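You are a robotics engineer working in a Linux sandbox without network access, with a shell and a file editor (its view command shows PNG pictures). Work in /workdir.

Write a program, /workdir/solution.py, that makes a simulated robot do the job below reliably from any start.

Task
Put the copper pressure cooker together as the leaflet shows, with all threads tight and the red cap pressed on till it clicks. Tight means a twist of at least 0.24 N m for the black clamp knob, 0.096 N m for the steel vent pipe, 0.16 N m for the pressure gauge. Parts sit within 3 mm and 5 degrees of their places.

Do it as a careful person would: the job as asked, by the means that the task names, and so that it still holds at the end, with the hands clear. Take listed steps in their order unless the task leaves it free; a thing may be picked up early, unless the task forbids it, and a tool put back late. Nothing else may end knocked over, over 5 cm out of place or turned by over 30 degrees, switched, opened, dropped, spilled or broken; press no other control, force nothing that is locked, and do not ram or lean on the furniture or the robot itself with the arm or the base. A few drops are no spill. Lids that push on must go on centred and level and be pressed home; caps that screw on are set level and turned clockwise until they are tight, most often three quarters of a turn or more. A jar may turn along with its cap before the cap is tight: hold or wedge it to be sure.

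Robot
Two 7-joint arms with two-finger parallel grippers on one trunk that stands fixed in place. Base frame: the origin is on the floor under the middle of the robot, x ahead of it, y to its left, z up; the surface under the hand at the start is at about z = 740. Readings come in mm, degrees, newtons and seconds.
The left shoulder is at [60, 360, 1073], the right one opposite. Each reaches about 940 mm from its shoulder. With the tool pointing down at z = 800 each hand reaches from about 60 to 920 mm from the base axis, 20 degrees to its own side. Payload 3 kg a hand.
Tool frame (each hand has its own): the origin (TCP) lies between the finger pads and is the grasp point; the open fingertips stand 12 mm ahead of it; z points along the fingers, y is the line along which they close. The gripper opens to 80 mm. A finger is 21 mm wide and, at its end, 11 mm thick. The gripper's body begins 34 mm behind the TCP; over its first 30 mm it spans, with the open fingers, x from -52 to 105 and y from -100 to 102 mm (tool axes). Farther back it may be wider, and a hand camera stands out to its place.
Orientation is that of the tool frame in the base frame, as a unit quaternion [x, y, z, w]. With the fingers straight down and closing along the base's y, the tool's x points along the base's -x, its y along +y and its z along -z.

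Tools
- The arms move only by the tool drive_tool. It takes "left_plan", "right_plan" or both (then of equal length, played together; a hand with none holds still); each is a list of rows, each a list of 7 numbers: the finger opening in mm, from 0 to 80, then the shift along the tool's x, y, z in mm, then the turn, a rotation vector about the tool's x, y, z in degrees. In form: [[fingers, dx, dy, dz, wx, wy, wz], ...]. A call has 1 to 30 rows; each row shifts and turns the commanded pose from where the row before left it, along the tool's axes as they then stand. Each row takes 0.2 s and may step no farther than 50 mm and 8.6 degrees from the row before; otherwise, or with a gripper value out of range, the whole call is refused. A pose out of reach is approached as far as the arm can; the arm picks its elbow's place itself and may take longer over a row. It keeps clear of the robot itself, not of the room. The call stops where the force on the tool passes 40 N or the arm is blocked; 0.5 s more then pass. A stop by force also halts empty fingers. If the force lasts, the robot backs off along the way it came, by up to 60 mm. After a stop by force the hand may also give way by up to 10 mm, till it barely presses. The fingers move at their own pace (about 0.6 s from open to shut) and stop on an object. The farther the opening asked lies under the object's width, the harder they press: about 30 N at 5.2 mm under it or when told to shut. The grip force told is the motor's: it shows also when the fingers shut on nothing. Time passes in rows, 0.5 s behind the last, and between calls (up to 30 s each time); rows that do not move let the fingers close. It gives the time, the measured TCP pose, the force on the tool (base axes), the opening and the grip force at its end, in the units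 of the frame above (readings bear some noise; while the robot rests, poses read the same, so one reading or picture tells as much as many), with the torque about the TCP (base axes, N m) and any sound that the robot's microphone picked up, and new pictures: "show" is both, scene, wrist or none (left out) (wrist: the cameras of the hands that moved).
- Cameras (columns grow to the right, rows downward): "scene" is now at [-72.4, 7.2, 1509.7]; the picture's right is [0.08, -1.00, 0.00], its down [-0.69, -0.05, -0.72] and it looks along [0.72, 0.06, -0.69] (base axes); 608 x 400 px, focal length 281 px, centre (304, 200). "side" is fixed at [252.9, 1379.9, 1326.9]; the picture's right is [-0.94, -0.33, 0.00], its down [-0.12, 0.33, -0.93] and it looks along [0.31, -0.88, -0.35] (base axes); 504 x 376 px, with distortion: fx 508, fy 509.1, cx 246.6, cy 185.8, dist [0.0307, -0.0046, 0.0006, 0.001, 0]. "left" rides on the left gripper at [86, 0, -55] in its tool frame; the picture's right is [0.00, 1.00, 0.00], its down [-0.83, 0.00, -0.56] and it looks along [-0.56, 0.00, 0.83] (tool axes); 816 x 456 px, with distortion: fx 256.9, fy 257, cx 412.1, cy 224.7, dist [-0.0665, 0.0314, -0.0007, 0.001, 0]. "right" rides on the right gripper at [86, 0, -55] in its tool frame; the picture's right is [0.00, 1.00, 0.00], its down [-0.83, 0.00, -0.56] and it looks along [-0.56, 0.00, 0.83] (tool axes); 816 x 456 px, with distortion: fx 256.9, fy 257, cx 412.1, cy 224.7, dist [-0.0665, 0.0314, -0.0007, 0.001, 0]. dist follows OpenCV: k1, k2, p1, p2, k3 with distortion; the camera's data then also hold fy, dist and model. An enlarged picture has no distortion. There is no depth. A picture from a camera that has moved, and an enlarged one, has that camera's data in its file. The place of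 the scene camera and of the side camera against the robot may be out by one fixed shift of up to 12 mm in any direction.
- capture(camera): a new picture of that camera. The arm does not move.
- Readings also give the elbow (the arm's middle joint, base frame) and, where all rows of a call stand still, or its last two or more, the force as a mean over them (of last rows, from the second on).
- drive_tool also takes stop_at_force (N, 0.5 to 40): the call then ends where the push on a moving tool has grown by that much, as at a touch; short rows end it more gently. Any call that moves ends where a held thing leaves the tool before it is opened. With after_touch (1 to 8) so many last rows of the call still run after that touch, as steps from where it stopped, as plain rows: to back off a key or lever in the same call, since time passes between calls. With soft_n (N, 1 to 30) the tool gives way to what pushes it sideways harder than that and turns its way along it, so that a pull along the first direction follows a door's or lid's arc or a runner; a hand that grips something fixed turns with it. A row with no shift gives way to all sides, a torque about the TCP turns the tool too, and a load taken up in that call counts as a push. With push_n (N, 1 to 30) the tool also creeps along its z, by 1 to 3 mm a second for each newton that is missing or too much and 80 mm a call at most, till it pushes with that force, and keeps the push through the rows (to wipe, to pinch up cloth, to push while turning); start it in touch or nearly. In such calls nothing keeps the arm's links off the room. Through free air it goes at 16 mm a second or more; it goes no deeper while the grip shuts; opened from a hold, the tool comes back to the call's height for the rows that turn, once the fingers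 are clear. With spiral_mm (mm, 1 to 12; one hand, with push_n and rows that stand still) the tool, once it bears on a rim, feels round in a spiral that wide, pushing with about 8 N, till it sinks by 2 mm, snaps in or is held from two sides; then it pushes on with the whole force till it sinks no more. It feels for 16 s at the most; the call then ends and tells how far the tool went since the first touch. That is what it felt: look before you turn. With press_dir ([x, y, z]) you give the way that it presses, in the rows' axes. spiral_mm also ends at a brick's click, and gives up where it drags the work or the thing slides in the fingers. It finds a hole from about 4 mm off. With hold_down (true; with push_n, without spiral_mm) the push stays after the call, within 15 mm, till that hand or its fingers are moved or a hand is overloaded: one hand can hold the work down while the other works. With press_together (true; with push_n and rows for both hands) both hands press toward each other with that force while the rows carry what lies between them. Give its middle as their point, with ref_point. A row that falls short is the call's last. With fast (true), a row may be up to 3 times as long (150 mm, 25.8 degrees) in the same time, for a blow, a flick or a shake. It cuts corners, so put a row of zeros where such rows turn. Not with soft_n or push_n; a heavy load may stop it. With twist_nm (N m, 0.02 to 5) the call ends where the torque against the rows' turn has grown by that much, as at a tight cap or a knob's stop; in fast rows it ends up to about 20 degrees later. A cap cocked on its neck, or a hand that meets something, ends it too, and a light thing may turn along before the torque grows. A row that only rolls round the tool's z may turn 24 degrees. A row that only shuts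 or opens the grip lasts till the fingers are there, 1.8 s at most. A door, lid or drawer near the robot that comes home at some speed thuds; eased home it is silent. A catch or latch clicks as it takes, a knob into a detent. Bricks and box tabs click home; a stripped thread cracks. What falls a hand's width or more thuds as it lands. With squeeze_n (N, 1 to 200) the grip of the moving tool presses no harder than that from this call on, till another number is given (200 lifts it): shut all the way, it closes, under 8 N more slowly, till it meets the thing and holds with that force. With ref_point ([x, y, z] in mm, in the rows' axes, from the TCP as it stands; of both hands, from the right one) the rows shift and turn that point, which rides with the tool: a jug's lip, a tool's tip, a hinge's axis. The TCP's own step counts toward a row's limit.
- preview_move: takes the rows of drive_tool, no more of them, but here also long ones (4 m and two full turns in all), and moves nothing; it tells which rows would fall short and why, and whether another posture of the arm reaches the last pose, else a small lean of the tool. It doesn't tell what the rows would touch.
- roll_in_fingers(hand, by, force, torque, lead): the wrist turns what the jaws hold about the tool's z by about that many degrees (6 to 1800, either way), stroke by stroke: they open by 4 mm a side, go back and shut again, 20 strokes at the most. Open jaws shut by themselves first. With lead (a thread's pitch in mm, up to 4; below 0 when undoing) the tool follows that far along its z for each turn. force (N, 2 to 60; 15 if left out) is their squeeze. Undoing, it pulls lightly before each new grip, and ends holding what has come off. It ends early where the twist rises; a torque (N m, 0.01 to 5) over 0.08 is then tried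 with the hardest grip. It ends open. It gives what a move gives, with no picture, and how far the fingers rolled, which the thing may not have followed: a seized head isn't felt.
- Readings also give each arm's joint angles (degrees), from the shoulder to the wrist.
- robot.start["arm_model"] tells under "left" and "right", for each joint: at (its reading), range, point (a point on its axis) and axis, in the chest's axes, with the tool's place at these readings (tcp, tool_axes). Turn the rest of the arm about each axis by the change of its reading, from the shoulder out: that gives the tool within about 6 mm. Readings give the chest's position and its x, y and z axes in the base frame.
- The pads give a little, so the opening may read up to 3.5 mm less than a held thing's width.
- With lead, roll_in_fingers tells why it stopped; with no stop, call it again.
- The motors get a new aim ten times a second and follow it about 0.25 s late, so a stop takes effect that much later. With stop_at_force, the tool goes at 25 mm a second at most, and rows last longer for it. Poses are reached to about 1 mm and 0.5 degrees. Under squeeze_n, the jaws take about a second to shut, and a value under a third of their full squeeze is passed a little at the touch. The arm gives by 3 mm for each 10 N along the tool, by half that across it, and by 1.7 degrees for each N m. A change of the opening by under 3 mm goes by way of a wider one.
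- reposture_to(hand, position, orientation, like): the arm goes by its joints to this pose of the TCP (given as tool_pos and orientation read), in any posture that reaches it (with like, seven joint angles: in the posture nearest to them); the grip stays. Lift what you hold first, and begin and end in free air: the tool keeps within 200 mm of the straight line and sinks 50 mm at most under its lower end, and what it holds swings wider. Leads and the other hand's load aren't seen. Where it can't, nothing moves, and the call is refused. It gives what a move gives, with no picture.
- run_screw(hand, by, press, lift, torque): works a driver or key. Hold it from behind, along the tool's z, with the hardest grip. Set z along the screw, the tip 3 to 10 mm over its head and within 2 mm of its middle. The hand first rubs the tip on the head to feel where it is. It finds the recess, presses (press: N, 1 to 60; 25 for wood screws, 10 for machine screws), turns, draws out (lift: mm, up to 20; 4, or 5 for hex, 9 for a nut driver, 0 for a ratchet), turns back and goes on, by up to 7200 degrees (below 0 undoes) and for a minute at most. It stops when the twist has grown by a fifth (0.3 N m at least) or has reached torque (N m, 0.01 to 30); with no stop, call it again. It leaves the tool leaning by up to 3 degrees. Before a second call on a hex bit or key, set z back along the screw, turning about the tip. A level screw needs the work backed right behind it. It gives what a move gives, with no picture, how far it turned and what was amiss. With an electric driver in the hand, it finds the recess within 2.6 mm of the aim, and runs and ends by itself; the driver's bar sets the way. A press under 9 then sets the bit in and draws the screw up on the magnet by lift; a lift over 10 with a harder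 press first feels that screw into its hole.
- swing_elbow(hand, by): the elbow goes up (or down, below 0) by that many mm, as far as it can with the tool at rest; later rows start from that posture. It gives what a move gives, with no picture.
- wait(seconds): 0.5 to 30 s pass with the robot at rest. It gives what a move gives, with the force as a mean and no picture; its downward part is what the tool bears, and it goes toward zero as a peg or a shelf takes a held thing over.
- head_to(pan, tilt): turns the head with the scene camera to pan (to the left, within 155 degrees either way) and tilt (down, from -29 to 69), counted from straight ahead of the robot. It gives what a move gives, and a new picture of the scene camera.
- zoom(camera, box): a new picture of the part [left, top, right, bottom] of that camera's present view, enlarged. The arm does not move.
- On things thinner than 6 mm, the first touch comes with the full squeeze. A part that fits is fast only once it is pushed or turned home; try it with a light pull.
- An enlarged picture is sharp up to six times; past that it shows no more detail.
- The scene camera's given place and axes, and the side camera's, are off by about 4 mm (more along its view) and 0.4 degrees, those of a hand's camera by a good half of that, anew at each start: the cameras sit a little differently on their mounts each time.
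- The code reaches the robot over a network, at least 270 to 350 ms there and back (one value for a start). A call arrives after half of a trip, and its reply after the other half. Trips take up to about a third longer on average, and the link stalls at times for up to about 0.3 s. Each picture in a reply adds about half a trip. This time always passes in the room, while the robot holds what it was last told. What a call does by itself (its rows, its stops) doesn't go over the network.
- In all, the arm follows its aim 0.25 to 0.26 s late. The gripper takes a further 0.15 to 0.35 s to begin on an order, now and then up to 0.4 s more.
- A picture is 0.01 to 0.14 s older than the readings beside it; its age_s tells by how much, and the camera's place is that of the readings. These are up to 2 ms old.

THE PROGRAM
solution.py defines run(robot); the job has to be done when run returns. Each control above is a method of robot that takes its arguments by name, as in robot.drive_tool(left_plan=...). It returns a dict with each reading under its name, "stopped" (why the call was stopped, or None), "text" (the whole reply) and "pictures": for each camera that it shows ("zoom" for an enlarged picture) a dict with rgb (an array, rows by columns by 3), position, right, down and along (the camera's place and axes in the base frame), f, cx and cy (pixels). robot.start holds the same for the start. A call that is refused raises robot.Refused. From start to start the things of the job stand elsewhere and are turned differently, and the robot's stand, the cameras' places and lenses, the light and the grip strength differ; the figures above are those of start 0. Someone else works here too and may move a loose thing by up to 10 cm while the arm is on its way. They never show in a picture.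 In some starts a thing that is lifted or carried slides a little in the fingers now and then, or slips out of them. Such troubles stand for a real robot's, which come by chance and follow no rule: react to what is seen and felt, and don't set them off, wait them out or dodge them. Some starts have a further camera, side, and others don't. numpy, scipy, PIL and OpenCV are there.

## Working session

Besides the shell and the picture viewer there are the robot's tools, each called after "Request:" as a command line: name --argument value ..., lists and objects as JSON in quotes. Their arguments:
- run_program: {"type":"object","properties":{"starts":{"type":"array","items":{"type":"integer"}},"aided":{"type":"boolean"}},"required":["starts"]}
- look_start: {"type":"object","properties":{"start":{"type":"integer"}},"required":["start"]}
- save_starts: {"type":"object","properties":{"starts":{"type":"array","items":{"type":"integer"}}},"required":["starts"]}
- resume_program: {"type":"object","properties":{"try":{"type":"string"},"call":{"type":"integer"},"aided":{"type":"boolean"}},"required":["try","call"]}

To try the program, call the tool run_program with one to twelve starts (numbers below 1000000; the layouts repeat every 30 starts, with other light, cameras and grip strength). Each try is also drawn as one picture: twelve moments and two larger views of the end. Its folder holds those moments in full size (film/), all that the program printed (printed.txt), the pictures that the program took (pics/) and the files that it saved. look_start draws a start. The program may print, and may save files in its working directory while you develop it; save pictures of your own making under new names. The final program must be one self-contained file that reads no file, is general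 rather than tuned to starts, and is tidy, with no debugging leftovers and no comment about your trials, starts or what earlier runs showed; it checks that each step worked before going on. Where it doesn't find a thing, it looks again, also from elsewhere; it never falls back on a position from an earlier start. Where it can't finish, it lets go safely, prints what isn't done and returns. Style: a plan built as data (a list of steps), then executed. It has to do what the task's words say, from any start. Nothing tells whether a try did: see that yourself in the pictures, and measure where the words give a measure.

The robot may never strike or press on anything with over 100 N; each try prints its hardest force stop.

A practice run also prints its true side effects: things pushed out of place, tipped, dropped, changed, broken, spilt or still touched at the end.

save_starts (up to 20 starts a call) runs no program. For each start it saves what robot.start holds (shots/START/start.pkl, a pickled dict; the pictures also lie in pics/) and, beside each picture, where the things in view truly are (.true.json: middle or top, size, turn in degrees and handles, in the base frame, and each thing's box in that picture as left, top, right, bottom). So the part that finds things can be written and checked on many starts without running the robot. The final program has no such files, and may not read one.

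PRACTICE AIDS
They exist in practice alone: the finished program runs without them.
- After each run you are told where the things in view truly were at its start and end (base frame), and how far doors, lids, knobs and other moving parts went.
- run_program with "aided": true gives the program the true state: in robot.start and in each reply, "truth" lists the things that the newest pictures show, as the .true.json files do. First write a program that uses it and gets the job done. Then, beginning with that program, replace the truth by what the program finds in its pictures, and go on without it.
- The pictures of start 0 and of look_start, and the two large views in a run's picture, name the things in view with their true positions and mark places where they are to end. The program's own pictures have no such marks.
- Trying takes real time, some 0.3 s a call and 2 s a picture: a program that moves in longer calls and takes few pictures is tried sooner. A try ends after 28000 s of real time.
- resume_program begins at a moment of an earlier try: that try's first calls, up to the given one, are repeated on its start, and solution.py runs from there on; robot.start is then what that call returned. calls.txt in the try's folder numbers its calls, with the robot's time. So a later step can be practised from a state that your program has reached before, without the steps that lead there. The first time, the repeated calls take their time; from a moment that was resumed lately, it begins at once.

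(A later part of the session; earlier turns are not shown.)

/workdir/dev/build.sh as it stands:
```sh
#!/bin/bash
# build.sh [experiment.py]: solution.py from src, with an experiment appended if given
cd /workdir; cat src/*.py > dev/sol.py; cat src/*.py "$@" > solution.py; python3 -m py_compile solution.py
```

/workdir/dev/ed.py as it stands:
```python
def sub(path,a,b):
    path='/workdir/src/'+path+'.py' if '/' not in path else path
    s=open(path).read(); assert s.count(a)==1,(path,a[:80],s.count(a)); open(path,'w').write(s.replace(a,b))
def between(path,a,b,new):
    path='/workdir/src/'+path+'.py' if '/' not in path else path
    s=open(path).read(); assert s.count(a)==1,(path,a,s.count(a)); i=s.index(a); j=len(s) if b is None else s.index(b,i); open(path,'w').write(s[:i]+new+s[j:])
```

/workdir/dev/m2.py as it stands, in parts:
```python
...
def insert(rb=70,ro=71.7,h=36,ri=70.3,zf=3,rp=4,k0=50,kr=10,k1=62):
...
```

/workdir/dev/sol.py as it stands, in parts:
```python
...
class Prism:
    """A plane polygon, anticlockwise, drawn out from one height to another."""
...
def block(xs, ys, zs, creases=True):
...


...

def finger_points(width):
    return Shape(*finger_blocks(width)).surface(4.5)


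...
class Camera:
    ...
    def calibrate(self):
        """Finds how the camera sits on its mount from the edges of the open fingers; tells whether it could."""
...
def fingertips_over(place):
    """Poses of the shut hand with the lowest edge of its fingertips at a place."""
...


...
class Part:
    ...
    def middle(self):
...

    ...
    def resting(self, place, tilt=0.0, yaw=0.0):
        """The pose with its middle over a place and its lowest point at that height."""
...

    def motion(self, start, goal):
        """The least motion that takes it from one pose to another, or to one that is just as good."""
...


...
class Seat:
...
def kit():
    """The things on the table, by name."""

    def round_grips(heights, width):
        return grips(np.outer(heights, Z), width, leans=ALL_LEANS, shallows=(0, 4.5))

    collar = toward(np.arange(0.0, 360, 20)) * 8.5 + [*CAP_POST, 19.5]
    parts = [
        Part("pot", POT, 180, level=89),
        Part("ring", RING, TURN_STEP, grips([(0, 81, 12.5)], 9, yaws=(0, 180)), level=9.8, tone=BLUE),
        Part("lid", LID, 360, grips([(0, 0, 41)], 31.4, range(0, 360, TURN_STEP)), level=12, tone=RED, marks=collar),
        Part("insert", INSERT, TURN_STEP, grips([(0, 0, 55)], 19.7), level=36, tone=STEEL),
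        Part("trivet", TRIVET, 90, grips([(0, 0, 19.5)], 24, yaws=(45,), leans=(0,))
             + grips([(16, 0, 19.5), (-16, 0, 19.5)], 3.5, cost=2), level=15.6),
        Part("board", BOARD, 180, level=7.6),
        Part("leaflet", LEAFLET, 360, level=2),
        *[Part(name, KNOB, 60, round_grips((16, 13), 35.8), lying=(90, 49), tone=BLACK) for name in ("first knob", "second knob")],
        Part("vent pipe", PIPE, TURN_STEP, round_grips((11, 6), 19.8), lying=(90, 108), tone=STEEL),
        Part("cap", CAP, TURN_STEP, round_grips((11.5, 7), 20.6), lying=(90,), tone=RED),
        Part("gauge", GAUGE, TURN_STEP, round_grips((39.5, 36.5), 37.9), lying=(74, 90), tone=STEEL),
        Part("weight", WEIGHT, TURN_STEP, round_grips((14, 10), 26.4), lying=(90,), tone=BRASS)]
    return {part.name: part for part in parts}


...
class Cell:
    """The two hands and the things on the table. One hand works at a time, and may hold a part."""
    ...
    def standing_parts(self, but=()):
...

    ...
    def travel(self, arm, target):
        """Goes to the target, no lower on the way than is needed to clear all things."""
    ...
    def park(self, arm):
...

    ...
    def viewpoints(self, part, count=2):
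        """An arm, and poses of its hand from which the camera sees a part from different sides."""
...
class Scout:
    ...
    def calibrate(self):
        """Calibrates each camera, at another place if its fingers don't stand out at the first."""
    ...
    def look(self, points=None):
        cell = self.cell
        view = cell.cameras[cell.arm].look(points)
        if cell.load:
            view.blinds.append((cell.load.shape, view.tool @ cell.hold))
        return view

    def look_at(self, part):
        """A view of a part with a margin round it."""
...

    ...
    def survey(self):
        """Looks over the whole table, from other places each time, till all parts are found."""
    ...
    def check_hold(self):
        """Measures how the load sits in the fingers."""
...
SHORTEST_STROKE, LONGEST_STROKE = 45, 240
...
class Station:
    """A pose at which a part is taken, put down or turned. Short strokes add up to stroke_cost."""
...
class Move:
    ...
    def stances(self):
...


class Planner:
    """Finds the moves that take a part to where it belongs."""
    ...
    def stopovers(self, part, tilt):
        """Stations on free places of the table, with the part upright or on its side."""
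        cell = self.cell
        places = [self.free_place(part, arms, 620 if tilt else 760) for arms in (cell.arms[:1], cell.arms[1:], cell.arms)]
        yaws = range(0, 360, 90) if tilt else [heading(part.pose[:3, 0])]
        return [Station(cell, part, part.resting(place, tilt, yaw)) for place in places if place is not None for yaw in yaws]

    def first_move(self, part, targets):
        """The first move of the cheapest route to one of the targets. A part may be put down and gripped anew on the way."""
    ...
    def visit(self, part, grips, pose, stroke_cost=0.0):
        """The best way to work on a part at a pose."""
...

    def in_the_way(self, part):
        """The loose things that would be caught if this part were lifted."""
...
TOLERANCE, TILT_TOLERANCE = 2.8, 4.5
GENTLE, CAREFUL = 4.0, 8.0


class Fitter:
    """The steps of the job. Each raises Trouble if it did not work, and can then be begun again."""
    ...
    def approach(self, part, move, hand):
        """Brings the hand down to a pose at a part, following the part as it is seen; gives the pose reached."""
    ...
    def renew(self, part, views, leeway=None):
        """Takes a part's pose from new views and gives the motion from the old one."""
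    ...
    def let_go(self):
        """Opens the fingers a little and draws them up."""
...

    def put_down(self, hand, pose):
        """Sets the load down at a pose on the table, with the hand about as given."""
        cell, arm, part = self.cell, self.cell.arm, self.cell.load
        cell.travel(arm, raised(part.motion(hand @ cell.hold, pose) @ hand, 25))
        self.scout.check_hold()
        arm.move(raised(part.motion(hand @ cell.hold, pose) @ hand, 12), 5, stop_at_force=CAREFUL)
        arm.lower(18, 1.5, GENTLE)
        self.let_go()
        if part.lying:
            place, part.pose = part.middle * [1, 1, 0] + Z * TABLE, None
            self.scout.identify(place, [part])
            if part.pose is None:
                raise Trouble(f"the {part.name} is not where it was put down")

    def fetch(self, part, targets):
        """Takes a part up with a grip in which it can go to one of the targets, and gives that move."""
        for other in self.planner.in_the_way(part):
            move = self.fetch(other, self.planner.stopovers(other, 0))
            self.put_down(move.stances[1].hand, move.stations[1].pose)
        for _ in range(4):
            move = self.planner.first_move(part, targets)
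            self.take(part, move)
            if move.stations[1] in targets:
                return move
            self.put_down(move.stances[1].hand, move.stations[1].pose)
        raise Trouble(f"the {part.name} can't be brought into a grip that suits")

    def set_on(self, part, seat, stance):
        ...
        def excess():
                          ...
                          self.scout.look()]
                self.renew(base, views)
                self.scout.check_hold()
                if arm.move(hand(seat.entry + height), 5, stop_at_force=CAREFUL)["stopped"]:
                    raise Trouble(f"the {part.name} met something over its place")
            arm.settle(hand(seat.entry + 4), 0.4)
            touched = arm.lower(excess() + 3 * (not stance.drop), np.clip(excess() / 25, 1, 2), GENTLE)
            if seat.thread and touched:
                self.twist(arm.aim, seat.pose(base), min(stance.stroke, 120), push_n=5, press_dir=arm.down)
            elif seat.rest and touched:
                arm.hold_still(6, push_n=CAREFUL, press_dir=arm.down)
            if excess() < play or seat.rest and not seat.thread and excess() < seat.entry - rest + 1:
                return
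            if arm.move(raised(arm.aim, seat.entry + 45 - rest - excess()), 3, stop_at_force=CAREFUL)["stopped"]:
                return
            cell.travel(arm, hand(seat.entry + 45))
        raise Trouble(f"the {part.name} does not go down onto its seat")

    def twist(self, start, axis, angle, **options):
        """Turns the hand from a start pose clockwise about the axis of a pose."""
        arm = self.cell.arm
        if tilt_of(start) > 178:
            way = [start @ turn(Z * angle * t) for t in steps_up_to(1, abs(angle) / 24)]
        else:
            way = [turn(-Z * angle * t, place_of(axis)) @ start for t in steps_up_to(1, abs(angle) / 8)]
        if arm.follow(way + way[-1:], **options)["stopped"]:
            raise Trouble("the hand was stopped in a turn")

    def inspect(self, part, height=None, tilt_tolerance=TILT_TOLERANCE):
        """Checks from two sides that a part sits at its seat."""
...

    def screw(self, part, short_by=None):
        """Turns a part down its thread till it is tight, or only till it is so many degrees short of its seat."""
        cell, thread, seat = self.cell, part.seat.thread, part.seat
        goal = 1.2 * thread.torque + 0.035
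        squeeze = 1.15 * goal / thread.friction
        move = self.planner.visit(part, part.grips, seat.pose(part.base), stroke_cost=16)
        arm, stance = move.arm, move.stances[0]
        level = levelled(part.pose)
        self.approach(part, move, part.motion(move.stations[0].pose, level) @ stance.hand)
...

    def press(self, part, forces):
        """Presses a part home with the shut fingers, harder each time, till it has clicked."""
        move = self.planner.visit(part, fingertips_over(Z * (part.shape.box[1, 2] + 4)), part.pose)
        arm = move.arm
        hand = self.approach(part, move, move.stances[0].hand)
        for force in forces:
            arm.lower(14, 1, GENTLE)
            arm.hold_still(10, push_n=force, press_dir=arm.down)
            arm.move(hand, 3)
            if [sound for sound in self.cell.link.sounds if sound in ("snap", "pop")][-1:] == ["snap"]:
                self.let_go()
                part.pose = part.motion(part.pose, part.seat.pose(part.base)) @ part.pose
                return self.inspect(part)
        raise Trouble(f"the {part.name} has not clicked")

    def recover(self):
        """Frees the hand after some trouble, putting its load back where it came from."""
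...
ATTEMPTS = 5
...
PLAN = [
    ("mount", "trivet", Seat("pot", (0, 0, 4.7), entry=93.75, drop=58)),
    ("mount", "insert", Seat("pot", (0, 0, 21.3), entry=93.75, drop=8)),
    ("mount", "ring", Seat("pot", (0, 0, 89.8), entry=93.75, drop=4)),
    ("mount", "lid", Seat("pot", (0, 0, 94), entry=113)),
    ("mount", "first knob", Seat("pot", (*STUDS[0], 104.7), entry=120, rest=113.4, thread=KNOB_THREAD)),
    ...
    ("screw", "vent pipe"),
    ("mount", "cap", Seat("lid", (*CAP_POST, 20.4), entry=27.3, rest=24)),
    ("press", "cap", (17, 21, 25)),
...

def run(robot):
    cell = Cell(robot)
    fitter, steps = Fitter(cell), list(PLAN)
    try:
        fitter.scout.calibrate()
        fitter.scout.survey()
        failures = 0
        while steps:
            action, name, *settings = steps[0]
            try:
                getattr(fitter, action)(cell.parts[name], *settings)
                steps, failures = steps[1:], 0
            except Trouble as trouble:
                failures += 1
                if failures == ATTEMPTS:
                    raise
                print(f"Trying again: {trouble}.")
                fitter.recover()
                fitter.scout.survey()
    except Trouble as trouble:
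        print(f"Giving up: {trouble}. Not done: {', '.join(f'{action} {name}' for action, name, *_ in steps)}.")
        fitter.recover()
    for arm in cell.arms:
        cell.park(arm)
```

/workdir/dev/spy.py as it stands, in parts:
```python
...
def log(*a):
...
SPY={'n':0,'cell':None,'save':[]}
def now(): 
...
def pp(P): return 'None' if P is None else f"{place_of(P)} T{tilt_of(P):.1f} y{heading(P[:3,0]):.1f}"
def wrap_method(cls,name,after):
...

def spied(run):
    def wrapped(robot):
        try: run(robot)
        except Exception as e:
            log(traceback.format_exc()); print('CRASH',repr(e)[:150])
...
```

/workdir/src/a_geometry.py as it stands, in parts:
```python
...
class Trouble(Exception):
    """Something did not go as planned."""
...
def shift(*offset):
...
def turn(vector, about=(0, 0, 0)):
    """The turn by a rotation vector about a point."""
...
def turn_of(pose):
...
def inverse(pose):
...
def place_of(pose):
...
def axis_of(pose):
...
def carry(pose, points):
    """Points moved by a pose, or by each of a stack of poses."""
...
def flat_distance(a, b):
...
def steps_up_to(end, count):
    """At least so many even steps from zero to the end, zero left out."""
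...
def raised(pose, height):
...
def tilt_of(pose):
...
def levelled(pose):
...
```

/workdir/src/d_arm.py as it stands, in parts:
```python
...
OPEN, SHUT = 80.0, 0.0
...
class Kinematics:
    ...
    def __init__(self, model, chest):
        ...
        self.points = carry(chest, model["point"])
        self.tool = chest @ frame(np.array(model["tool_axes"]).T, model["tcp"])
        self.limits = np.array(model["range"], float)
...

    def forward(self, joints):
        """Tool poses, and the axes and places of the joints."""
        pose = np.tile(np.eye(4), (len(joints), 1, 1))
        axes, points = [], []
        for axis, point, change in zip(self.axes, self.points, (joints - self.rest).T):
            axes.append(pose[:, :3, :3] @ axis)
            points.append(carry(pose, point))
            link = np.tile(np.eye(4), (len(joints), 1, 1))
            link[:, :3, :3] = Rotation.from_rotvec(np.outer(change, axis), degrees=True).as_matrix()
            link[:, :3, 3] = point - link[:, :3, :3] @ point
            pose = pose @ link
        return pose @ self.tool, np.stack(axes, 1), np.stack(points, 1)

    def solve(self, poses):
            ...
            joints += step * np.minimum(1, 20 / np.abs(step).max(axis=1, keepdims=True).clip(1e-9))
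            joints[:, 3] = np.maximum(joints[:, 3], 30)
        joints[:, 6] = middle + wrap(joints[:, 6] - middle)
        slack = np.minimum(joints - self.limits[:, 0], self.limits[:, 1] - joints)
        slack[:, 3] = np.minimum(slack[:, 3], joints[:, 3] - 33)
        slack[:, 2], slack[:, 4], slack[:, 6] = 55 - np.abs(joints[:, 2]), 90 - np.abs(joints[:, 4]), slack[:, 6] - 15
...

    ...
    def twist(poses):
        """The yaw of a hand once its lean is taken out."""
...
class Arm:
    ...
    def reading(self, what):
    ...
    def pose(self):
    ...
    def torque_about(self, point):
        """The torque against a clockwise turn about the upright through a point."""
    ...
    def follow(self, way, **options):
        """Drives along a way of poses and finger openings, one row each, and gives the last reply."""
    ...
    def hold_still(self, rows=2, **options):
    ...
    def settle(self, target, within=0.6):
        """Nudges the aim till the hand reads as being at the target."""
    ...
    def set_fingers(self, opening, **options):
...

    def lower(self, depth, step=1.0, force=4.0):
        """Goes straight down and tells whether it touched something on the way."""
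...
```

```bash
cd /workdir/dev && python3 - <<'E'
from ed import *
sub('k_fitter','''            elif seat.rest and touched:
                arm.hold_still(6, push_n=CAREFUL, press_dir=arm.down)
            if excess() < play or seat.rest and not seat.thread and excess() < seat.entry - rest + 1:
                return''','''            elif seat.rest and touched:
                arm.hold_still(10, push_n=10, press_dir=arm.down)
            if excess() < play:
                return''')
sub('k_fitter','''    def twist(self, start, axis, angle, **options):
        """Turns the hand from a start pose clockwise about the axis of a pose."""
        arm = self.cell.arm
        if tilt_of(start) > 178:
            way = [start @ turn(Z * angle * t) for t in steps_up_to(1, abs(angle) / 24)]
        else:
            way = [turn(-Z * angle * t, place_of(axis)) @ start for t in steps_up_to(1, abs(angle) / 8)]
        if arm.follow(way + way[-1:], **options)["stopped"]:
            raise Trouble("the hand was stopped in a turn")

''','')
sub('d_arm','''    def lower(self''','''    def wind(self, angle, about, **options):
        """Turns the hand clockwise about the upright through a point."""
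        if tilt_of(self.aim) > 178 and flat_distance(place_of(self.pose), about) < 1.5:
            way = [self.aim @ turn(Z * done) for done in steps_up_to(angle, abs(angle) / 23.9)]
        else:
            way = [turn(-Z * done, about) @ self.aim for done in steps_up_to(angle, abs(angle) / 8)]
        if self.follow(way + way[-1:], **options)["stopped"]:
            raise Trouble(f"the {self.name} hand was stopped in a turn")

    def lower(self''')
sub('k_fitter',"self.twist(arm.aim, seat.pose(base), min(stance.stroke, 120), push_n=5, press_dir=arm.down)","arm.wind(min(stance.stroke, FIRST_TURN), place_of(arm.pose @ cell.hold), push_n=5, press_dir=arm.down)")
sub('k_fitter',"min(stance.stroke, 120)","min(stance.stroke, FIRST_TURN)")
sub('k_fitter',"GENTLE, CAREFUL = 4.0, 8.0\n","GENTLE, CAREFUL = 4.0, 8.0\nFIRST_TURN, TRIAL_STEP = 119, 4\n")
between('k_fitter','    def screw(self','    def press(self','''    def screw(self, part, short_by=0):
        """Turns a part down its thread till it is tight, or only till it is so many degrees short of its seat.

        It is run down in so light a grip that the fingers slip before the thread comes to harm. Then the
        torque is tried in a grip that slips a little above the goal, and in a harder one if that slips too soon.
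        """
        thread, seat = part.seat.thread, part.seat
        goal = 1.2 * thread.torque + 0.035
        light, firm = max(0.7 * goal / thread.friction, 8), 1.15 * goal / thread.friction
        move = self.planner.visit(part, part.grips, seat.pose(part.base), stroke_cost=16)
        arm, stance = move.arm, move.stances[0]

        def start():
            return part.motion(move.stations[0].pose, levelled(part.pose)) @ stance.hand

        def go_back(angle):
            arm.set_fingers(move.grip.opening)
            before = self.scout.look_at(part)
            arm.wind(-angle, place_of(part.pose))
            self.renew(part, [before, self.scout.look_at(part)], (2, 2, 1, 1, 1, 10))
            arm.settle(start())

        def run_down(angle):
            lead = min(thread.pitch * angle / 360, max(part.pose[2, 3] - seat.pose(part.base)[2, 3], 0))
            arm.follow([SHUT, raised(arm.aim, -lead)], squeeze_n=light)
            arm.wind(angle, place_of(part.pose))
            part.turned, part.pose = part.turned + angle, raised(part.pose, -lead)
            go_back(angle)

        self.approach(part, move, start())
        while part.turned < thread.turn - short_by:
            run_down(min(stance.stroke - 1, thread.turn - short_by - part.turned + 20))
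        if short_by:
            return self.let_go()
        for _ in range(8):
            torques = self.try_torque(part, firm, goal)
            if sum(torque >= goal for torque in torques) >= 2:
                self.let_go()
                return self.inspect(part)
            go_back(TRIAL_STEP * len(torques))
            if np.mean(torques[-3:]) < 0.45 * goal:
                run_down(stance.stroke - 1)
            else:
                firm *= 1.18
        raise Trouble(f"the {part.name} does not get tight")

    def try_torque(self, part, squeeze, goal):
        """Turns in small steps till the torque has twice reached the goal or stays low; gives the torques."""
        arm, torques = self.cell.arm, []
        arm.set_fingers(SHUT, squeeze_n=squeeze)
        while len(torques) < SHORTEST_STROKE // TRIAL_STEP and sum(torque >= goal for torque in torques) < 2:
            arm.follow([turn(-Z * TRIAL_STEP, place_of(part.pose)) @ arm.aim])
            torques.append(arm.torque_about(place_of(part.pose)))
            if len(torques) > 3 and np.mean(torques[-3:]) < 0.25 * goal:
                break
        return torques

''')
sub('l_plan','entry=27.3, rest=24)','entry=27.3, rest=22)')
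between('l_plan','def run(robot)',None,'''def run(robot):
    cell = Cell(robot)
    fitter, steps = Fitter(cell), list(PLAN)
    failures = 0
    while steps and failures < ATTEMPTS:
        action, name, *settings = steps[0]
        try:
            if failures:
                fitter.recover()
            if failures or not fitter.scout.surveys:
                fitter.scout.survey()
            getattr(fitter, action)(cell.parts[name], *settings)
            steps, failures = steps[1:], 0
        except Trouble as trouble:
            failures += 1
            print(f"{action} {name}: {trouble}.")
    if steps:
        print("Not done:", ", ".join(f"{action} {name}" for action, name, *_ in steps))
        with contextlib.suppress(Trouble):
            fitter.recover()
    for arm in sorted(cell.arms, key=lambda arm: arm is not cell.arm):
        with contextlib.suppress(Trouble):
            cell.park(arm)
''')
sub('i_scout','''        cell = self.cell
        for _ in range(3):
            views = []''','''        cell = self.cell
        if not self.surveys:
            self.calibrate()
        for _ in range(3):
            views = []''')
sub('k_fitter','''        cell, arm, part = self.cell, self.cell.arm, self.cell.load
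        if part and arm.width > 1.5:''','''        cell, arm, part = self.cell, self.cell.arm, self.cell.load
        if not arm:
            return
        if part and arm.width > 1.5:''')
E
cd .. && dev/build.sh && cat > dev/mock.py <<'E'
import sys,json,time,glob; sys.path.insert(0,'/workdir/dev')
from data import *
np.set_printoptions(precision=0)
class R:
    class Refused(Exception): pass
    def __init__(s,n): s.start=pickle.load(open(f'/workdir/shots/{n}/start.pkl','rb'))
NAMES={'pot':'pot','trivet':'trivet','insert':'insert','ring':'ring','lid':'lid','weight':'weight','pipe':'vent pipe','cap':'cap','gauge':'gauge'}
def setup(n):
    cell=Cell(R(n)); T=json.load(open(f'/workdir/shots/{n}/pics/000_scene.true.json'))['things']; kn=['first knob','second knob']
    for t in T:
        k=t['name'].split()[-1]; nm=kn.pop(0) if k=='knob' else NAMES.get(k)
        if not nm: continue
        p=cell.parts[nm]; P=turn(Z*t['yaw'])@turn(Y*t['tilt']); P=shift(t['centre']-carry(P,p.shape.middle*Z))@P
        P[2,3]+=max(0,740-carry(P,p.points)[:,2].min()) if t['tilt'] else t['foot_top_z'][0]-P[2,3]
        p.pose=P
    pot=cell.parts['pot'].pose; cell.parts['board'].pose=shift(-147,0,0)@pot; cell.parts['leaflet'].pose=shift(pot[0,3]+250,pot[1,3],740)
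    x=pot[0,3]; cell.table_top=Prism([(x-215,-620),(x+400,-620),(x+400,620),(x-215,620)],739,900); cell.arm=cell.arms[0]
    return cell
def lean(H): return round(180-float(tilt_of(H)))
def desc(m): return m.arm.name[0]+'/'.join(str(lean(s.hand))+(f'd{s.drop:.0f}' if s.drop else '')+(f's{s.stroke:.0f}' if s.stroke else '') for s in m.stances)+f'({m.cost:.0f})'
def fetch(cell,pl,part,targets,out):
    for o in pl.in_the_way(part):
        out.append('[aside '+o.name); m=fetch(cell,pl,o,pl.stopovers(o,0),out); o.pose=m.stations[1].pose; out.append(']')
    for _ in range(4):
        m=pl.first_move(part,targets); out.append(desc(m)); cell.arm=m.arm
        if m.stations[1] in targets: return m
        part.pose=m.stations[1].pose; out.append(f'>{part.middle[:2]}T{tilt_of(part.pose):.0f}')
    raise Trouble('loop')
def play(cell):
    pl=Planner(cell); out=[]; seen=set()
    for action,name,*s in PLAN:
        part=cell.parts[name]
        try:
            if action=='mount':
                out.append('|'+name[:3]); seat=s[0]; base=cell.parts[seat.base]
                twins=[o for o in cell.standing_parts() if o.shape is part.shape and not o.base]
                nr=min(twins,key=lambda t:flat_distance(t.middle,place_of(seat.pose(base)))); part.pose,nr.pose=nr.pose,part.pose
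                try: fetch(cell,pl,part,[Station(cell,part,seat.pose(base,seat.rest),seat.drop,3.0 if seat.thread else 0.0)],out)
                finally: part.pose=seat.pose(base); part.base,part.seat=base,seat
                cell.viewpoints(part)
            elif action=='screw' and name not in seen:
                seen.add(name); out.append('S'+desc(pl.visit(part,part.grips,part.pose,16)))
            elif action=='press': out.append('P'+desc(pl.visit(part,fingertips_over(Z*20),part.pose)))
        except Trouble as e: out.append(f'!!{e}')
    return ' '.join(out)
if __name__=='__main__':
    for n in map(int,sys.argv[1:]):
        t=time.process_time(); c=setup(n); s=play(c); print(n,place_of(c.parts['pot'].pose)[:2],f'{time.process_time()-t:.0f}s',s,flush=True)
E
cd dev; export OMP_NUM_THREADS=1 OPENBLAS_NUM_THREADS=1; timeout 500 python3 mock.py 0 1 2 & timeout 500 python3 mock.py 4 17; wait
```

```text
0 [740. 146.] 52s |tri l0/0d36(13) |ins r25/25d2(8) |rin l0/0d4(2) |lid r16/16(3) |fir l0/0s165(1) Sl0s240(3) |sec l0/0s165(1) Sl0s240(4) |ven l0/0s165(2) Sl0s240(5) |cap l0/0(1) Pl0(0) |gau l0/0s165(1) Sl0s240(4) |wei l0/0(1)
4 [776.  40.] 58s |tri l8/8d42(20) |ins r35/35(7) >[ 810. -468.]T0 r8/8(1) |rin l0/0d4(2) |lid r8/8(2) |fir l0/0s165(1) Sl0s240(4) |sec l16/16s75(4) Sr0s210(4) |ven l0/0s165(2) Sl0s240(5) |cap l28/0(2) Pl0(0) |gau l16/16s90(4) Sl16s90(10) |wei r45/45(8)
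1 [740.   4.] 59s |tri l0/0d36(18) |ins r16/16(4) |rin [aside first knob l8/0(1) ] l0/0d4(2) |lid r0/0(1) |fir l0/0s165(1) Sl0s240(4) |sec l16/16s105(4) Sr0s210(4) |ven l0/0s165(2) Sl0s240(5) |cap l0/0(1) Pl0(0) |gau l8/8s75(3) Sl16s120(9) |wei l0/0(0)
17 [740. 146.] 66s |tri l16/16d46(21) |ins r35/35(6) >[738. -72.]T0 l8/8(1) |rin l0/0d2(2) |lid r16/16(3) |fir l0/0s165(1) Sl0s240(3) |sec l0/0s165(1) Sl0s240(4) |ven l0/0s165(2) Sl0s240(5) |cap l0/0(1) Pl0(0) |gau !!no hand can move the gauge from where it is Sl0s240(4) |wei l0/0(0)
2 [776. -31.] 60s |tri l25/25d58(28) |ins r35/35(5) >[ 810. -492.]T0 r0/0(0) |rin l0/0d2(2) |lid r0/0(1) |fir l0/0s165(1) Sl0s240(4) |sec l25/25s45(8) Sr0s210(4) |ven l0/0s165(2) Sl0s240(5) |cap r0/0(1) Pr0(0) |gau r16/16s75(4) Sr25s105(11) |wei l1/25(4)
```

```bash
cd /workdir/dev; export OMP_NUM_THREADS=1 OPENBLAS_NUM_THREADS=1; (timeout 570 python3 mock.py 3 5 6 7 8 9 10 11 > /tmp/m1.txt &) ; cat > t1.py <<'E'
from mock import *
import cProfile,pstats
c=setup(17); g=c.parts['gauge']; print(g.middle,tilt_of(g.pose)); pl=Planner(c)
def lean_of(gr): return round(180-float(tilt_of(gr.pose)))*int(np.sign(-axis_of(gr.pose)[0]-1e-9))
def feas(st):
    print([(a.name[0],lean_of(gr),round(float(gr.cost),1)) for a in c.arms for gr in g.grips if np.isfinite(st.stance(a,gr).cost)])
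pr=cProfile.Profile(); pr.enable()
feas(Station(c,g,g.pose))
S=pl.stopovers(g,90); print([place_of(s.pose) for s in S[::4]]); feas(S[0])
pr.disable(); pstats.Stats(pr).sort_stats('cumtime').print_stats(14)
E
python3 t1.py | cut -c1-1500 | grep -v '^$'
```

```text
[600. -91. 763.] 180.0
[('l', -180, 12.4), ('l', -155, 13.4), ('l', -165, 13.4), ('l', 155, 13.4), ('l', 165, 13.4), ('l', -180, 13.4), ('r', -180, 12.4), ('r', -155, 13.4), ('r', -165, 13.4), ('r', 155, 13.4), ('r', 165, 13.4), ('r', -180, 13.4)]
[array([595., 540., 759.]), array([ 643., -420.,  759.]), array([559., -48., 759.])]
[('l', -45, 5.6), ('l', -45, 6.8), ('l', -55, 6.9), ('l', -55, 8.0), ('l', -65, 8.1), ('l', -65, 9.2), ('l', -75, 9.4), ('l', -75, 10.5), ('l', -85, 10.6), ('l', -85, 11.8), ('l', -95, 11.2), ('l', -95, 12.4), ('l', -105, 11.2), ('l', -105, 12.4), ('l', -115, 11.2), ('l', -115, 12.4), ('l', 65, 9.2), ('l', 75, 10.5), ('l', 85, 11.8), ('l', 95, 12.4), ('l', 105, 12.4), ('l', -45, 6.6), ('l', -45, 7.8), ('l', -55, 7.9), ('l', -55, 9.0), ('l', -65, 9.1), ('l', -65, 10.2), ('l', -75, 10.4), ('l', -75, 11.5), ('l', -85, 11.6), ('l', -85, 12.8), ('l', -95, 12.2), ('l', -95, 13.4), ('l', -105, 12.2), ('l', -105, 13.4), ('l', -115, 13.4), ('l', 65, 10.2), ('l', 75, 11.5), ('l', 85, 12.8), ('l', 95, 13.4), ('l', 105, 13.4)]
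         3836106 function calls (3836097 primitive calls) in 13.517 seconds
   Ordered by: cumulative time
   List reduced from 254 to 14 due to restriction <14>
   ncalls  tottime  percall  cumtime  percall filename:lineno(function)
        2    0.005    0.003   13.444    6.722 /workdir/dev/t1.py:5(feas)
      576    0.058    0.000   13.430    0.023 /workdir/dev/sol.py:1457(stance)
      576    0.187    0.000   13.319    0.023 /workdir/dev/sol.py:1112(pose_costs)
      172    0.604    0.004    7.431    0.043 /workdir/dev/sol.py:556(solve)
     4300    1.646    0.000    3.854    0.001 /workdir/dev/sol.py:543(forward)
      576    0.011    0.000    3.432    0.006 /workdir/dev/sol.py:761(finger_points)
      576    0.018    0.000    2.748    0.005 /workdir/dev/sol.py:333(surface)
     3456    0.343    0.000    2.729    0.001 /workdir/dev/sol.py:276(surface)
      217    0.564    0.003    2.077    0.010 /workdir/dev/sol.py:1058(room)
     4300    0.487    0.000    1.625    0.000 /workdir/dev/sol.py:58(turn_of)
    34516    0.718    0.000    0.966    0.000 /workdir/dev/sol.py:74(carry)
     3696    0.414    0.000    0.913    0.000 /workdir/dev/sol.py:144(polygon_distance)
    83531    0.830    0.000    0.830    0.000 {method 'reduce' of 'numpy.ufunc' objects}
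```

```bash
cd /workdir/dev && python3 - <<'E'
from ed import *
sub('e_camera','def finger_points(width):','@functools.lru_cache(32)\ndef finger_points(width):')
sub('d_arm','''        pose = np.tile(np.eye(4), (len(joints), 1, 1))
        axes, points = [], []
        for axis, point, change in zip(self.axes, self.points, (joints - self.rest).T):
            axes.append(pose[:, :3, :3] @ axis)
            points.append(carry(pose, point))
            link = np.tile(np.eye(4), (len(joints), 1, 1))
            link[:, :3, :3] = Rotation.from_rotvec(np.outer(change, axis), degrees=True).as_matrix()
            link[:, :3, 3] = point - link[:, :3, :3] @ point
            pose = pose @ link
        return pose @ self.tool, np.stack(axes, 1), np.stack(points, 1)
''','''        change = np.radians(joints - self.rest)[..., None, None]
        poses = np.eye(4) + np.sin(change) * self.screws + (1 - np.cos(change)) * (self.screws @ self.screws)
        for joint in range(1, 7):
            poses[:, joint] = poses[:, joint - 1] @ poses[:, joint]
        axes, points = (np.einsum("njab,jb->nja", poses[..., :3, :3], vectors) for vectors in (self.axes, self.points))
        return poses[:, -1] @ self.tool, axes, points + place_of(poses)
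''')
sub('d_arm','''        self.tool = chest''','''        self.screws = np.array([np.block([[np.cross(np.eye(3), axis), np.cross(point, axis)[:, None]], [np.zeros(4)]])
                                for axis, point in zip(self.axes, self.points)])
        self.tool = chest''')
sub('d_arm','''            joints[:, 3] = np.maximum(joints[:, 3], 30)
''','''            joints[:, 3] = np.maximum(joints[:, 3], 30)
            if np.abs(step).max() < 0.05:
                break
''')
sub('f_parts','round_grips((16, 13), 35.8)','round_grips((16, 13, 9), 35.8)')
sub('f_parts','round_grips((39.5, 36.5), 37.9), lying','round_grips((39.5, 36.5), 37.9) + round_grips((6,), 18.6), lying')
E
cd .. && dev/build.sh; cd dev; export OMP_NUM_THREADS=1 OPENBLAS_NUM_THREADS=1; cat > t1.py <<'E'
from mock import *
c=setup(17); k=c.arms[0].kinematics; q=np.array([c.arms[0].reading('joint angles')]); print(place_of(k.forward(q)[0]),place_of(c.arms[0].pose))
seats={n:s[0] for a,n,*s in PLAN if a=='mount'}
g=c.parts['gauge']; at=g.middle*[1,1,0]+Z*740
for n in ('trivet','insert','ring','lid'): p=c.parts[n]; p.base=c.parts['pot']; p.pose=seats[n].pose(p.base)
for n in ('gauge','first knob','vent pipe','cap','weight'):
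    p=c.parts[n]; seat=seats[n]
    for tilt in (180,*p.lying):
        for yaw in (0,100,200):
            if tilt==180 and yaw: continue
            p.pose=p.resting(at,tilt,yaw); out=[]; t=time.process_time()
            try: fetch(c,Planner(c),p,[Station(c,p,seat.pose(c.parts[seat.base],seat.rest),0,3.0 if seat.thread else 0.0)],out)
            except Trouble as e: out.append('!!'+str(e))
            print(n,tilt,yaw,f'{time.process_time()-t:.0f}s',' '.join(out),flush=True)
    p.pose=None
E
timeout 570 python3 t1.py; cat /tmp/m1.txt
```

```text
[[ 569.  309. 1092.]] [ 569.  309. 1092.]
gauge 180 0 28s r55/35(12) >[ 630. -120.]T90 l45/45s105(8)
gauge 74 0 3s r39/35s45(8)
gauge 74 100 2s l39/35s135(7)
gauge 74 200 1s l49/25s165(5)
gauge 90 0 2s r45/45s60(8)
gauge 90 100 1s r45/45s60(8)
gauge 90 200 1s l55/35s135(7)
first knob 180 0 1s !!no hand can move the first knob from where it is
first knob 90 0 7s l25/65s45(13)
first knob 90 100 2s l45/45s135(9)
first knob 90 200 1s l55/35s135(8)
first knob 49 0 2s l24/25s165(4)
first knob 49 100 1s l41/8s150(2)
first knob 49 200 0s l49/0s165(1)
vent pipe 180 0 17s r55/35(14) >[ 630. -120.]T90 r35/55s45(13)
vent pipe 90 0 2s r35/55s45(13)
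vent pipe 90 100 17s r35/35(10) >[570. -36.]T90 r35/55s45(13)
vent pipe 90 200 2s r35/55s45(15)
vent pipe 108 0 17s r43/25(12) >[ 630. -120.]T90 r35/55s45(13)
vent pipe 108 100 15s r43/25(12) >[ 630. -120.]T90 r35/55s45(13)
vent pipe 108 200 16s l43/25(12) >[570. -36.]T90 r35/55s45(13)
cap 180 0 1s !!no hand can move the cap from where it is
cap 90 0 0s r35/55(10)
cap 90 100 0s r35/55(10)
cap 90 200 1s r35/55(11)
weight 180 0 7s r55/35(15) >[ 630. -120.]T90 r45/45(7)
weight 90 0 0s r45/45(7)
weight 90 100 0s r45/45(7)
weight 90 200 0s l45/45(8)
3 [740.   4.] 48s |tri l8/8d40(18) |ins r16/16(3) |rin l0/0d4(2) |lid r0/0(1) |fir l0/0s165(1) Sl0s240(4) |sec r0/0s165(1) Sr0s210(4) |ven l0/0s165(2) Sl0s240(5) |cap r0/0(1) Pr0(0) |gau r16/16s105(3) Sl16s120(9) |wei l0/0(0)
5 [740. -66.] 44s |tri l16/16d50(23) |ins r16/16(2) |rin l0/0d4(2) |lid r0/0(1) |fir r0/0s165(1) Sl0s240(4) |sec r35/35s150(7) Sr0s210(4) |ven r0/0s165(2) Sr0s240(5) |cap r0/0(1) Pr0(0) |gau r0/0s165(1) Sr0s240(4) |wei r8/8(2)
6 [776. 110.] 52s |tri l16/16d46(22) |ins r25/25d2(6) |rin [aside second knob l8/0(0) ] l0/0d4(2) |lid r25/25(4) |fir l0/0s165(1) Sl0s240(4) |sec l8/8s150(3) Sl0s240(6) |ven l0/0s165(2) Sl0s240(5) |cap l0/0(1) Pl0(0) |gau l8/8s105(3) Sl16s135(8) |wei l0/0(0)
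7 [776. -31.] 50s |tri l35/35(9) >[810. 468.]T0 l0/0d36(18) |ins r25/25d2(6) |rin l0/0d4(2) |lid r0/0(1) |fir l0/0s165(1) Sl0s240(4) |sec l25/25s45(8) Sr0s210(4) |ven l0/0s165(2) Sl0s240(5) |cap r0/0(1) Pr0(0) |gau r16/16s75(4) Sr25s105(11) |wei l0/0(0)
```

```bash
cd /workdir/dev && python3 - <<'E'
from ed import *
sub('j_planner','return [Station(cell, part, part.resting(place, tilt, yaw)) for place in places if place is not None for yaw in yaws]',
 'return [Station(cell, part, part.resting(place, tilt, yaw), drop=8 if tilt else 0) for place in places if place is not None for yaw in yaws]')
between('k_fitter','    def put_down(self','        if part.lying:','''    def put_down(self, move):
        """Sets the load down on the table, at the end of a move."""
        cell, arm, part = self.cell, self.cell.arm, self.cell.load
        pose, stance = move.stations[1].pose, move.stances[1]

        def hand(height):
            return part.motion(stance.hand @ cell.hold, raised(pose, stance.drop + height)) @ stance.hand

        cell.travel(arm, hand(25))
        self.scout.check_hold()
        arm.move(hand(12), 5, stop_at_force=CAREFUL)
        arm.lower(12 if stance.drop else 18, 1.5, GENTLE)
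        self.let_go()
''')
sub('k_fitter','''            move = self.fetch(other, self.planner.stopovers(other, 0))
            self.put_down(move.stances[1].hand, move.stations[1].pose)
''','''            self.put_down(self.fetch(other, self.planner.stopovers(other, 0)))
''')
sub('k_fitter','''            self.put_down(move.stances[1].hand, move.stations[1].pose)
''','''            self.put_down(move)
''')
s=open('spy.py').read()
i=s.index('def spied')
s=s[:i]+'''
def lean_(H): return round(180-float(tilt_of(H)))
def desc(m): return m.arm.name[0]+'/'.join(str(lean_(s.hand))+(f'd{s.drop:.0f}' if s.drop else '')+(f's{s.stroke:.0f}' if s.stroke else '') for s in m.stances)+f'({m.cost:.0f}) w{m.grip.width} at {place_of(m.stations[-1].pose)}'
wrap_method(Planner,'first_move',lambda s,r,part,t:log(now(),'  move',part.name,desc(r)))
wrap_method(Planner,'visit',lambda s,r,part,*a,**k:log(now(),'  visit',part.name,desc(r)))
def announce(name):
    old=getattr(Fitter,name)
    def new(self,*a,**k):
        log(now(),name.upper(),a[0].name if a else '')
        try: return old(self,*a,**k)
        except Trouble as e: log(now(),'  TROUBLE',e); raise
    setattr(Fitter,name,new)
for n in ('mount','screw','press','recover'): announce(n)
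def _lower(self,r,depth,*a,**k):
    c=SPY['cell']; log(now(),f'  lower {depth:.1f} touch={r} F{self.force}',('load '+pp(self.pose@c.hold)) if c.load else place_of(self.pose))
wrap_method(Arm,'lower',_lower)
def _wind(self,r,angle,about,**k):
    if angle>0: log(now(),f"  wind {angle:.0f} T{self.torque_about(about):.3f} F{self.force} w{self.width} gf{self.reading('grip_force')} off{(place_of(self.pose)-about)}")
wrap_method(Arm,'wind',_wind)
wrap_method(Fitter,'try_torque',lambda s,r,part,sq,goal:log(now(),f"  torque sq{sq:.1f} gf{s.cell.arm.reading('grip_force')} goal {goal:.3f} turned {part.turned:.0f}",' '.join(f'{t:.2f}' for t in r),'F',s.cell.arm.force))
def _insp(self,r,part,height=None,*a):
    m=part.motion(part.pose,part.seat.pose(part.base,height)); log(now(),'  INSPECTED',part.name,part.middle-carry(m,part.middle),turn_of(m))
wrap_method(Fitter,'inspect',_insp)
def _set(self,r,part,seat,stance):
    c=self.cell; log(now(),'  set_on',pp(inverse(c.parts[seat.base].pose)@c.arm.pose@c.hold),'F',c.arm.force)
wrap_method(Fitter,'set_on',_set)
'''+s[i:]+'''run=spied(run)
'''
open('spy.py','w').write(s)
E
cd .. && dev/build.sh dev/spy.py && cd dev && export OMP_NUM_THREADS=1 && sed -i "s/for n in ('gauge','first knob','vent pipe','cap','weight'):/for n in ('first knob','cap'):/; s/for tilt in (180,\*p.lying):/for tilt in (180,):/" t1.py && timeout 300 python3 t1.py; cat /tmp/m1.txt | tail -4
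```

```text
[[ 569.  309. 1092.]] [ 569.  309. 1092.]
first knob 180 0 2s !!no hand can move the first knob from where it is
cap 180 0 1s !!no hand can move the cap from where it is
5 [740. -66.] 44s |tri l16/16d50(23) |ins r16/16(2) |rin l0/0d4(2) |lid r0/0(1) |fir r0/0s165(1) Sl0s240(4) |sec r35/35s150(7) Sr0s210(4) |ven r0/0s165(2) Sr0s240(5) |cap r0/0(1) Pr0(0) |gau r0/0s165(1) Sr0s240(4) |wei r8/8(2)
6 [776. 110.] 52s |tri l16/16d46(22) |ins r25/25d2(6) |rin [aside second knob l8/0(0) ] l0/0d4(2) |lid r25/25(4) |fir l0/0s165(1) Sl0s240(4) |sec l8/8s150(3) Sl0s240(6) |ven l0/0s165(2) Sl0s240(5) |cap l0/0(1) Pl0(0) |gau l8/8s105(3) Sl16s135(8) |wei l0/0(0)
7 [776. -31.] 50s |tri l35/35(9) >[810. 468.]T0 l0/0d36(18) |ins r25/25d2(6) |rin l0/0d4(2) |lid r0/0(1) |fir l0/0s165(1) Sl0s240(4) |sec l25/25s45(8) Sr0s210(4) |ven l0/0s165(2) Sl0s240(5) |cap r0/0(1) Pr0(0) |gau r16/16s75(4) Sr25s105(11) |wei l0/0(0)
8 [740. 146.] 44s |tri l8/8d40(18) |ins r35/35(7) >[ 810. -384.]T0 r16/16(3) |rin [aside first knob l9/0(1) ] l0/0d4(2) |lid l16/16(2) |fir l0/0s165(1) Sl0s240(3) |sec l0/0s165(1) Sl0s240(4) |ven l0/0s165(2) Sl0s240(5) |cap l0/0(1) Pl0(0) |gau l0/0s165(1) Sl0s240(4) |wei l0/0(0)
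```

Request:
run_program --starts '[0]'

```text
start 0: the program ran to its end; ended at 1799 s after 923 calls; force stops 0; side effects: none; picture: runs/025_start0/film.png
truly, at the start (base frame, mm): copper cooker pot middle [740.0, 146.0, 800.0], turned -90.0 degrees; cross trivet middle [851.0, 349.0, 748.0], turned -47.0 degrees; steel steamer insert middle [883.0, -63.0, 771.0], turned -103.0 degrees; blue sealing ring middle [752.0, 483.0, 745.0], turned -65.0 degrees; steel cooker lid middle [701.0, -266.0, 764.0], turned 127.0 degrees; brass valve weight middle [594.0, 119.0, 761.0], turned -87.0 degrees; black clamp knob middle [584.0, 366.0, 749.0], turned -5.0 degrees; black clamp knob middle [732.0, 499.0, 749.0], turned 54.0 degrees; steel vent pipe middle [597.0, 198.0, 764.0], turned -106.0 degrees; red safety cap middle [576.0, 255.0, 756.0], turned 15.0 degrees; pressure gauge middle [593.0, 21.0, 771.0], turned -90.0 degrees
truly, at the end (base frame, mm): copper cooker pot middle [754.0, 142.0, 800.0], turned -95.0 degrees; cross trivet middle [755.0, 142.0, 753.0], turned -95.0 degrees; steel steamer insert middle [755.0, 141.0, 792.0], turned -93.0 degrees; blue sealing ring middle [754.0, 142.0, 835.0], turned -101.0 degrees; steel cooker lid middle [754.0, 141.0, 858.0], turned -95.0 degrees; brass valve weight middle [594.0, 119.0, 761.0], turned -87.0 degrees; black clamp knob middle [765.0, 251.0, 854.0], turned -86.0 degrees; black clamp knob middle [744.0, 32.0, 854.0], turned -8.0 degrees; steel vent pipe middle [727.0, 187.0, 870.0], turned -106.0 degrees; red safety cap middle [576.0, 255.0, 756.0], turned 15.0 degrees; pressure gauge middle [593.0, 21.0, 771.0], turned -90.0 degrees
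mount lid: the pot is not where it was.
mount lid: the pot is not where it was.
mount cap: no hand can move the cap from where it is.
mount cap: no hand can move the cap from where it is.
mount cap: no hand can move the cap from where it is.
mount cap: no hand can move the cap from where it is.
mount cap: no hand can move the cap from where it is.
Not done: mount cap, press cap, mount gauge, screw gauge, mount weight
```

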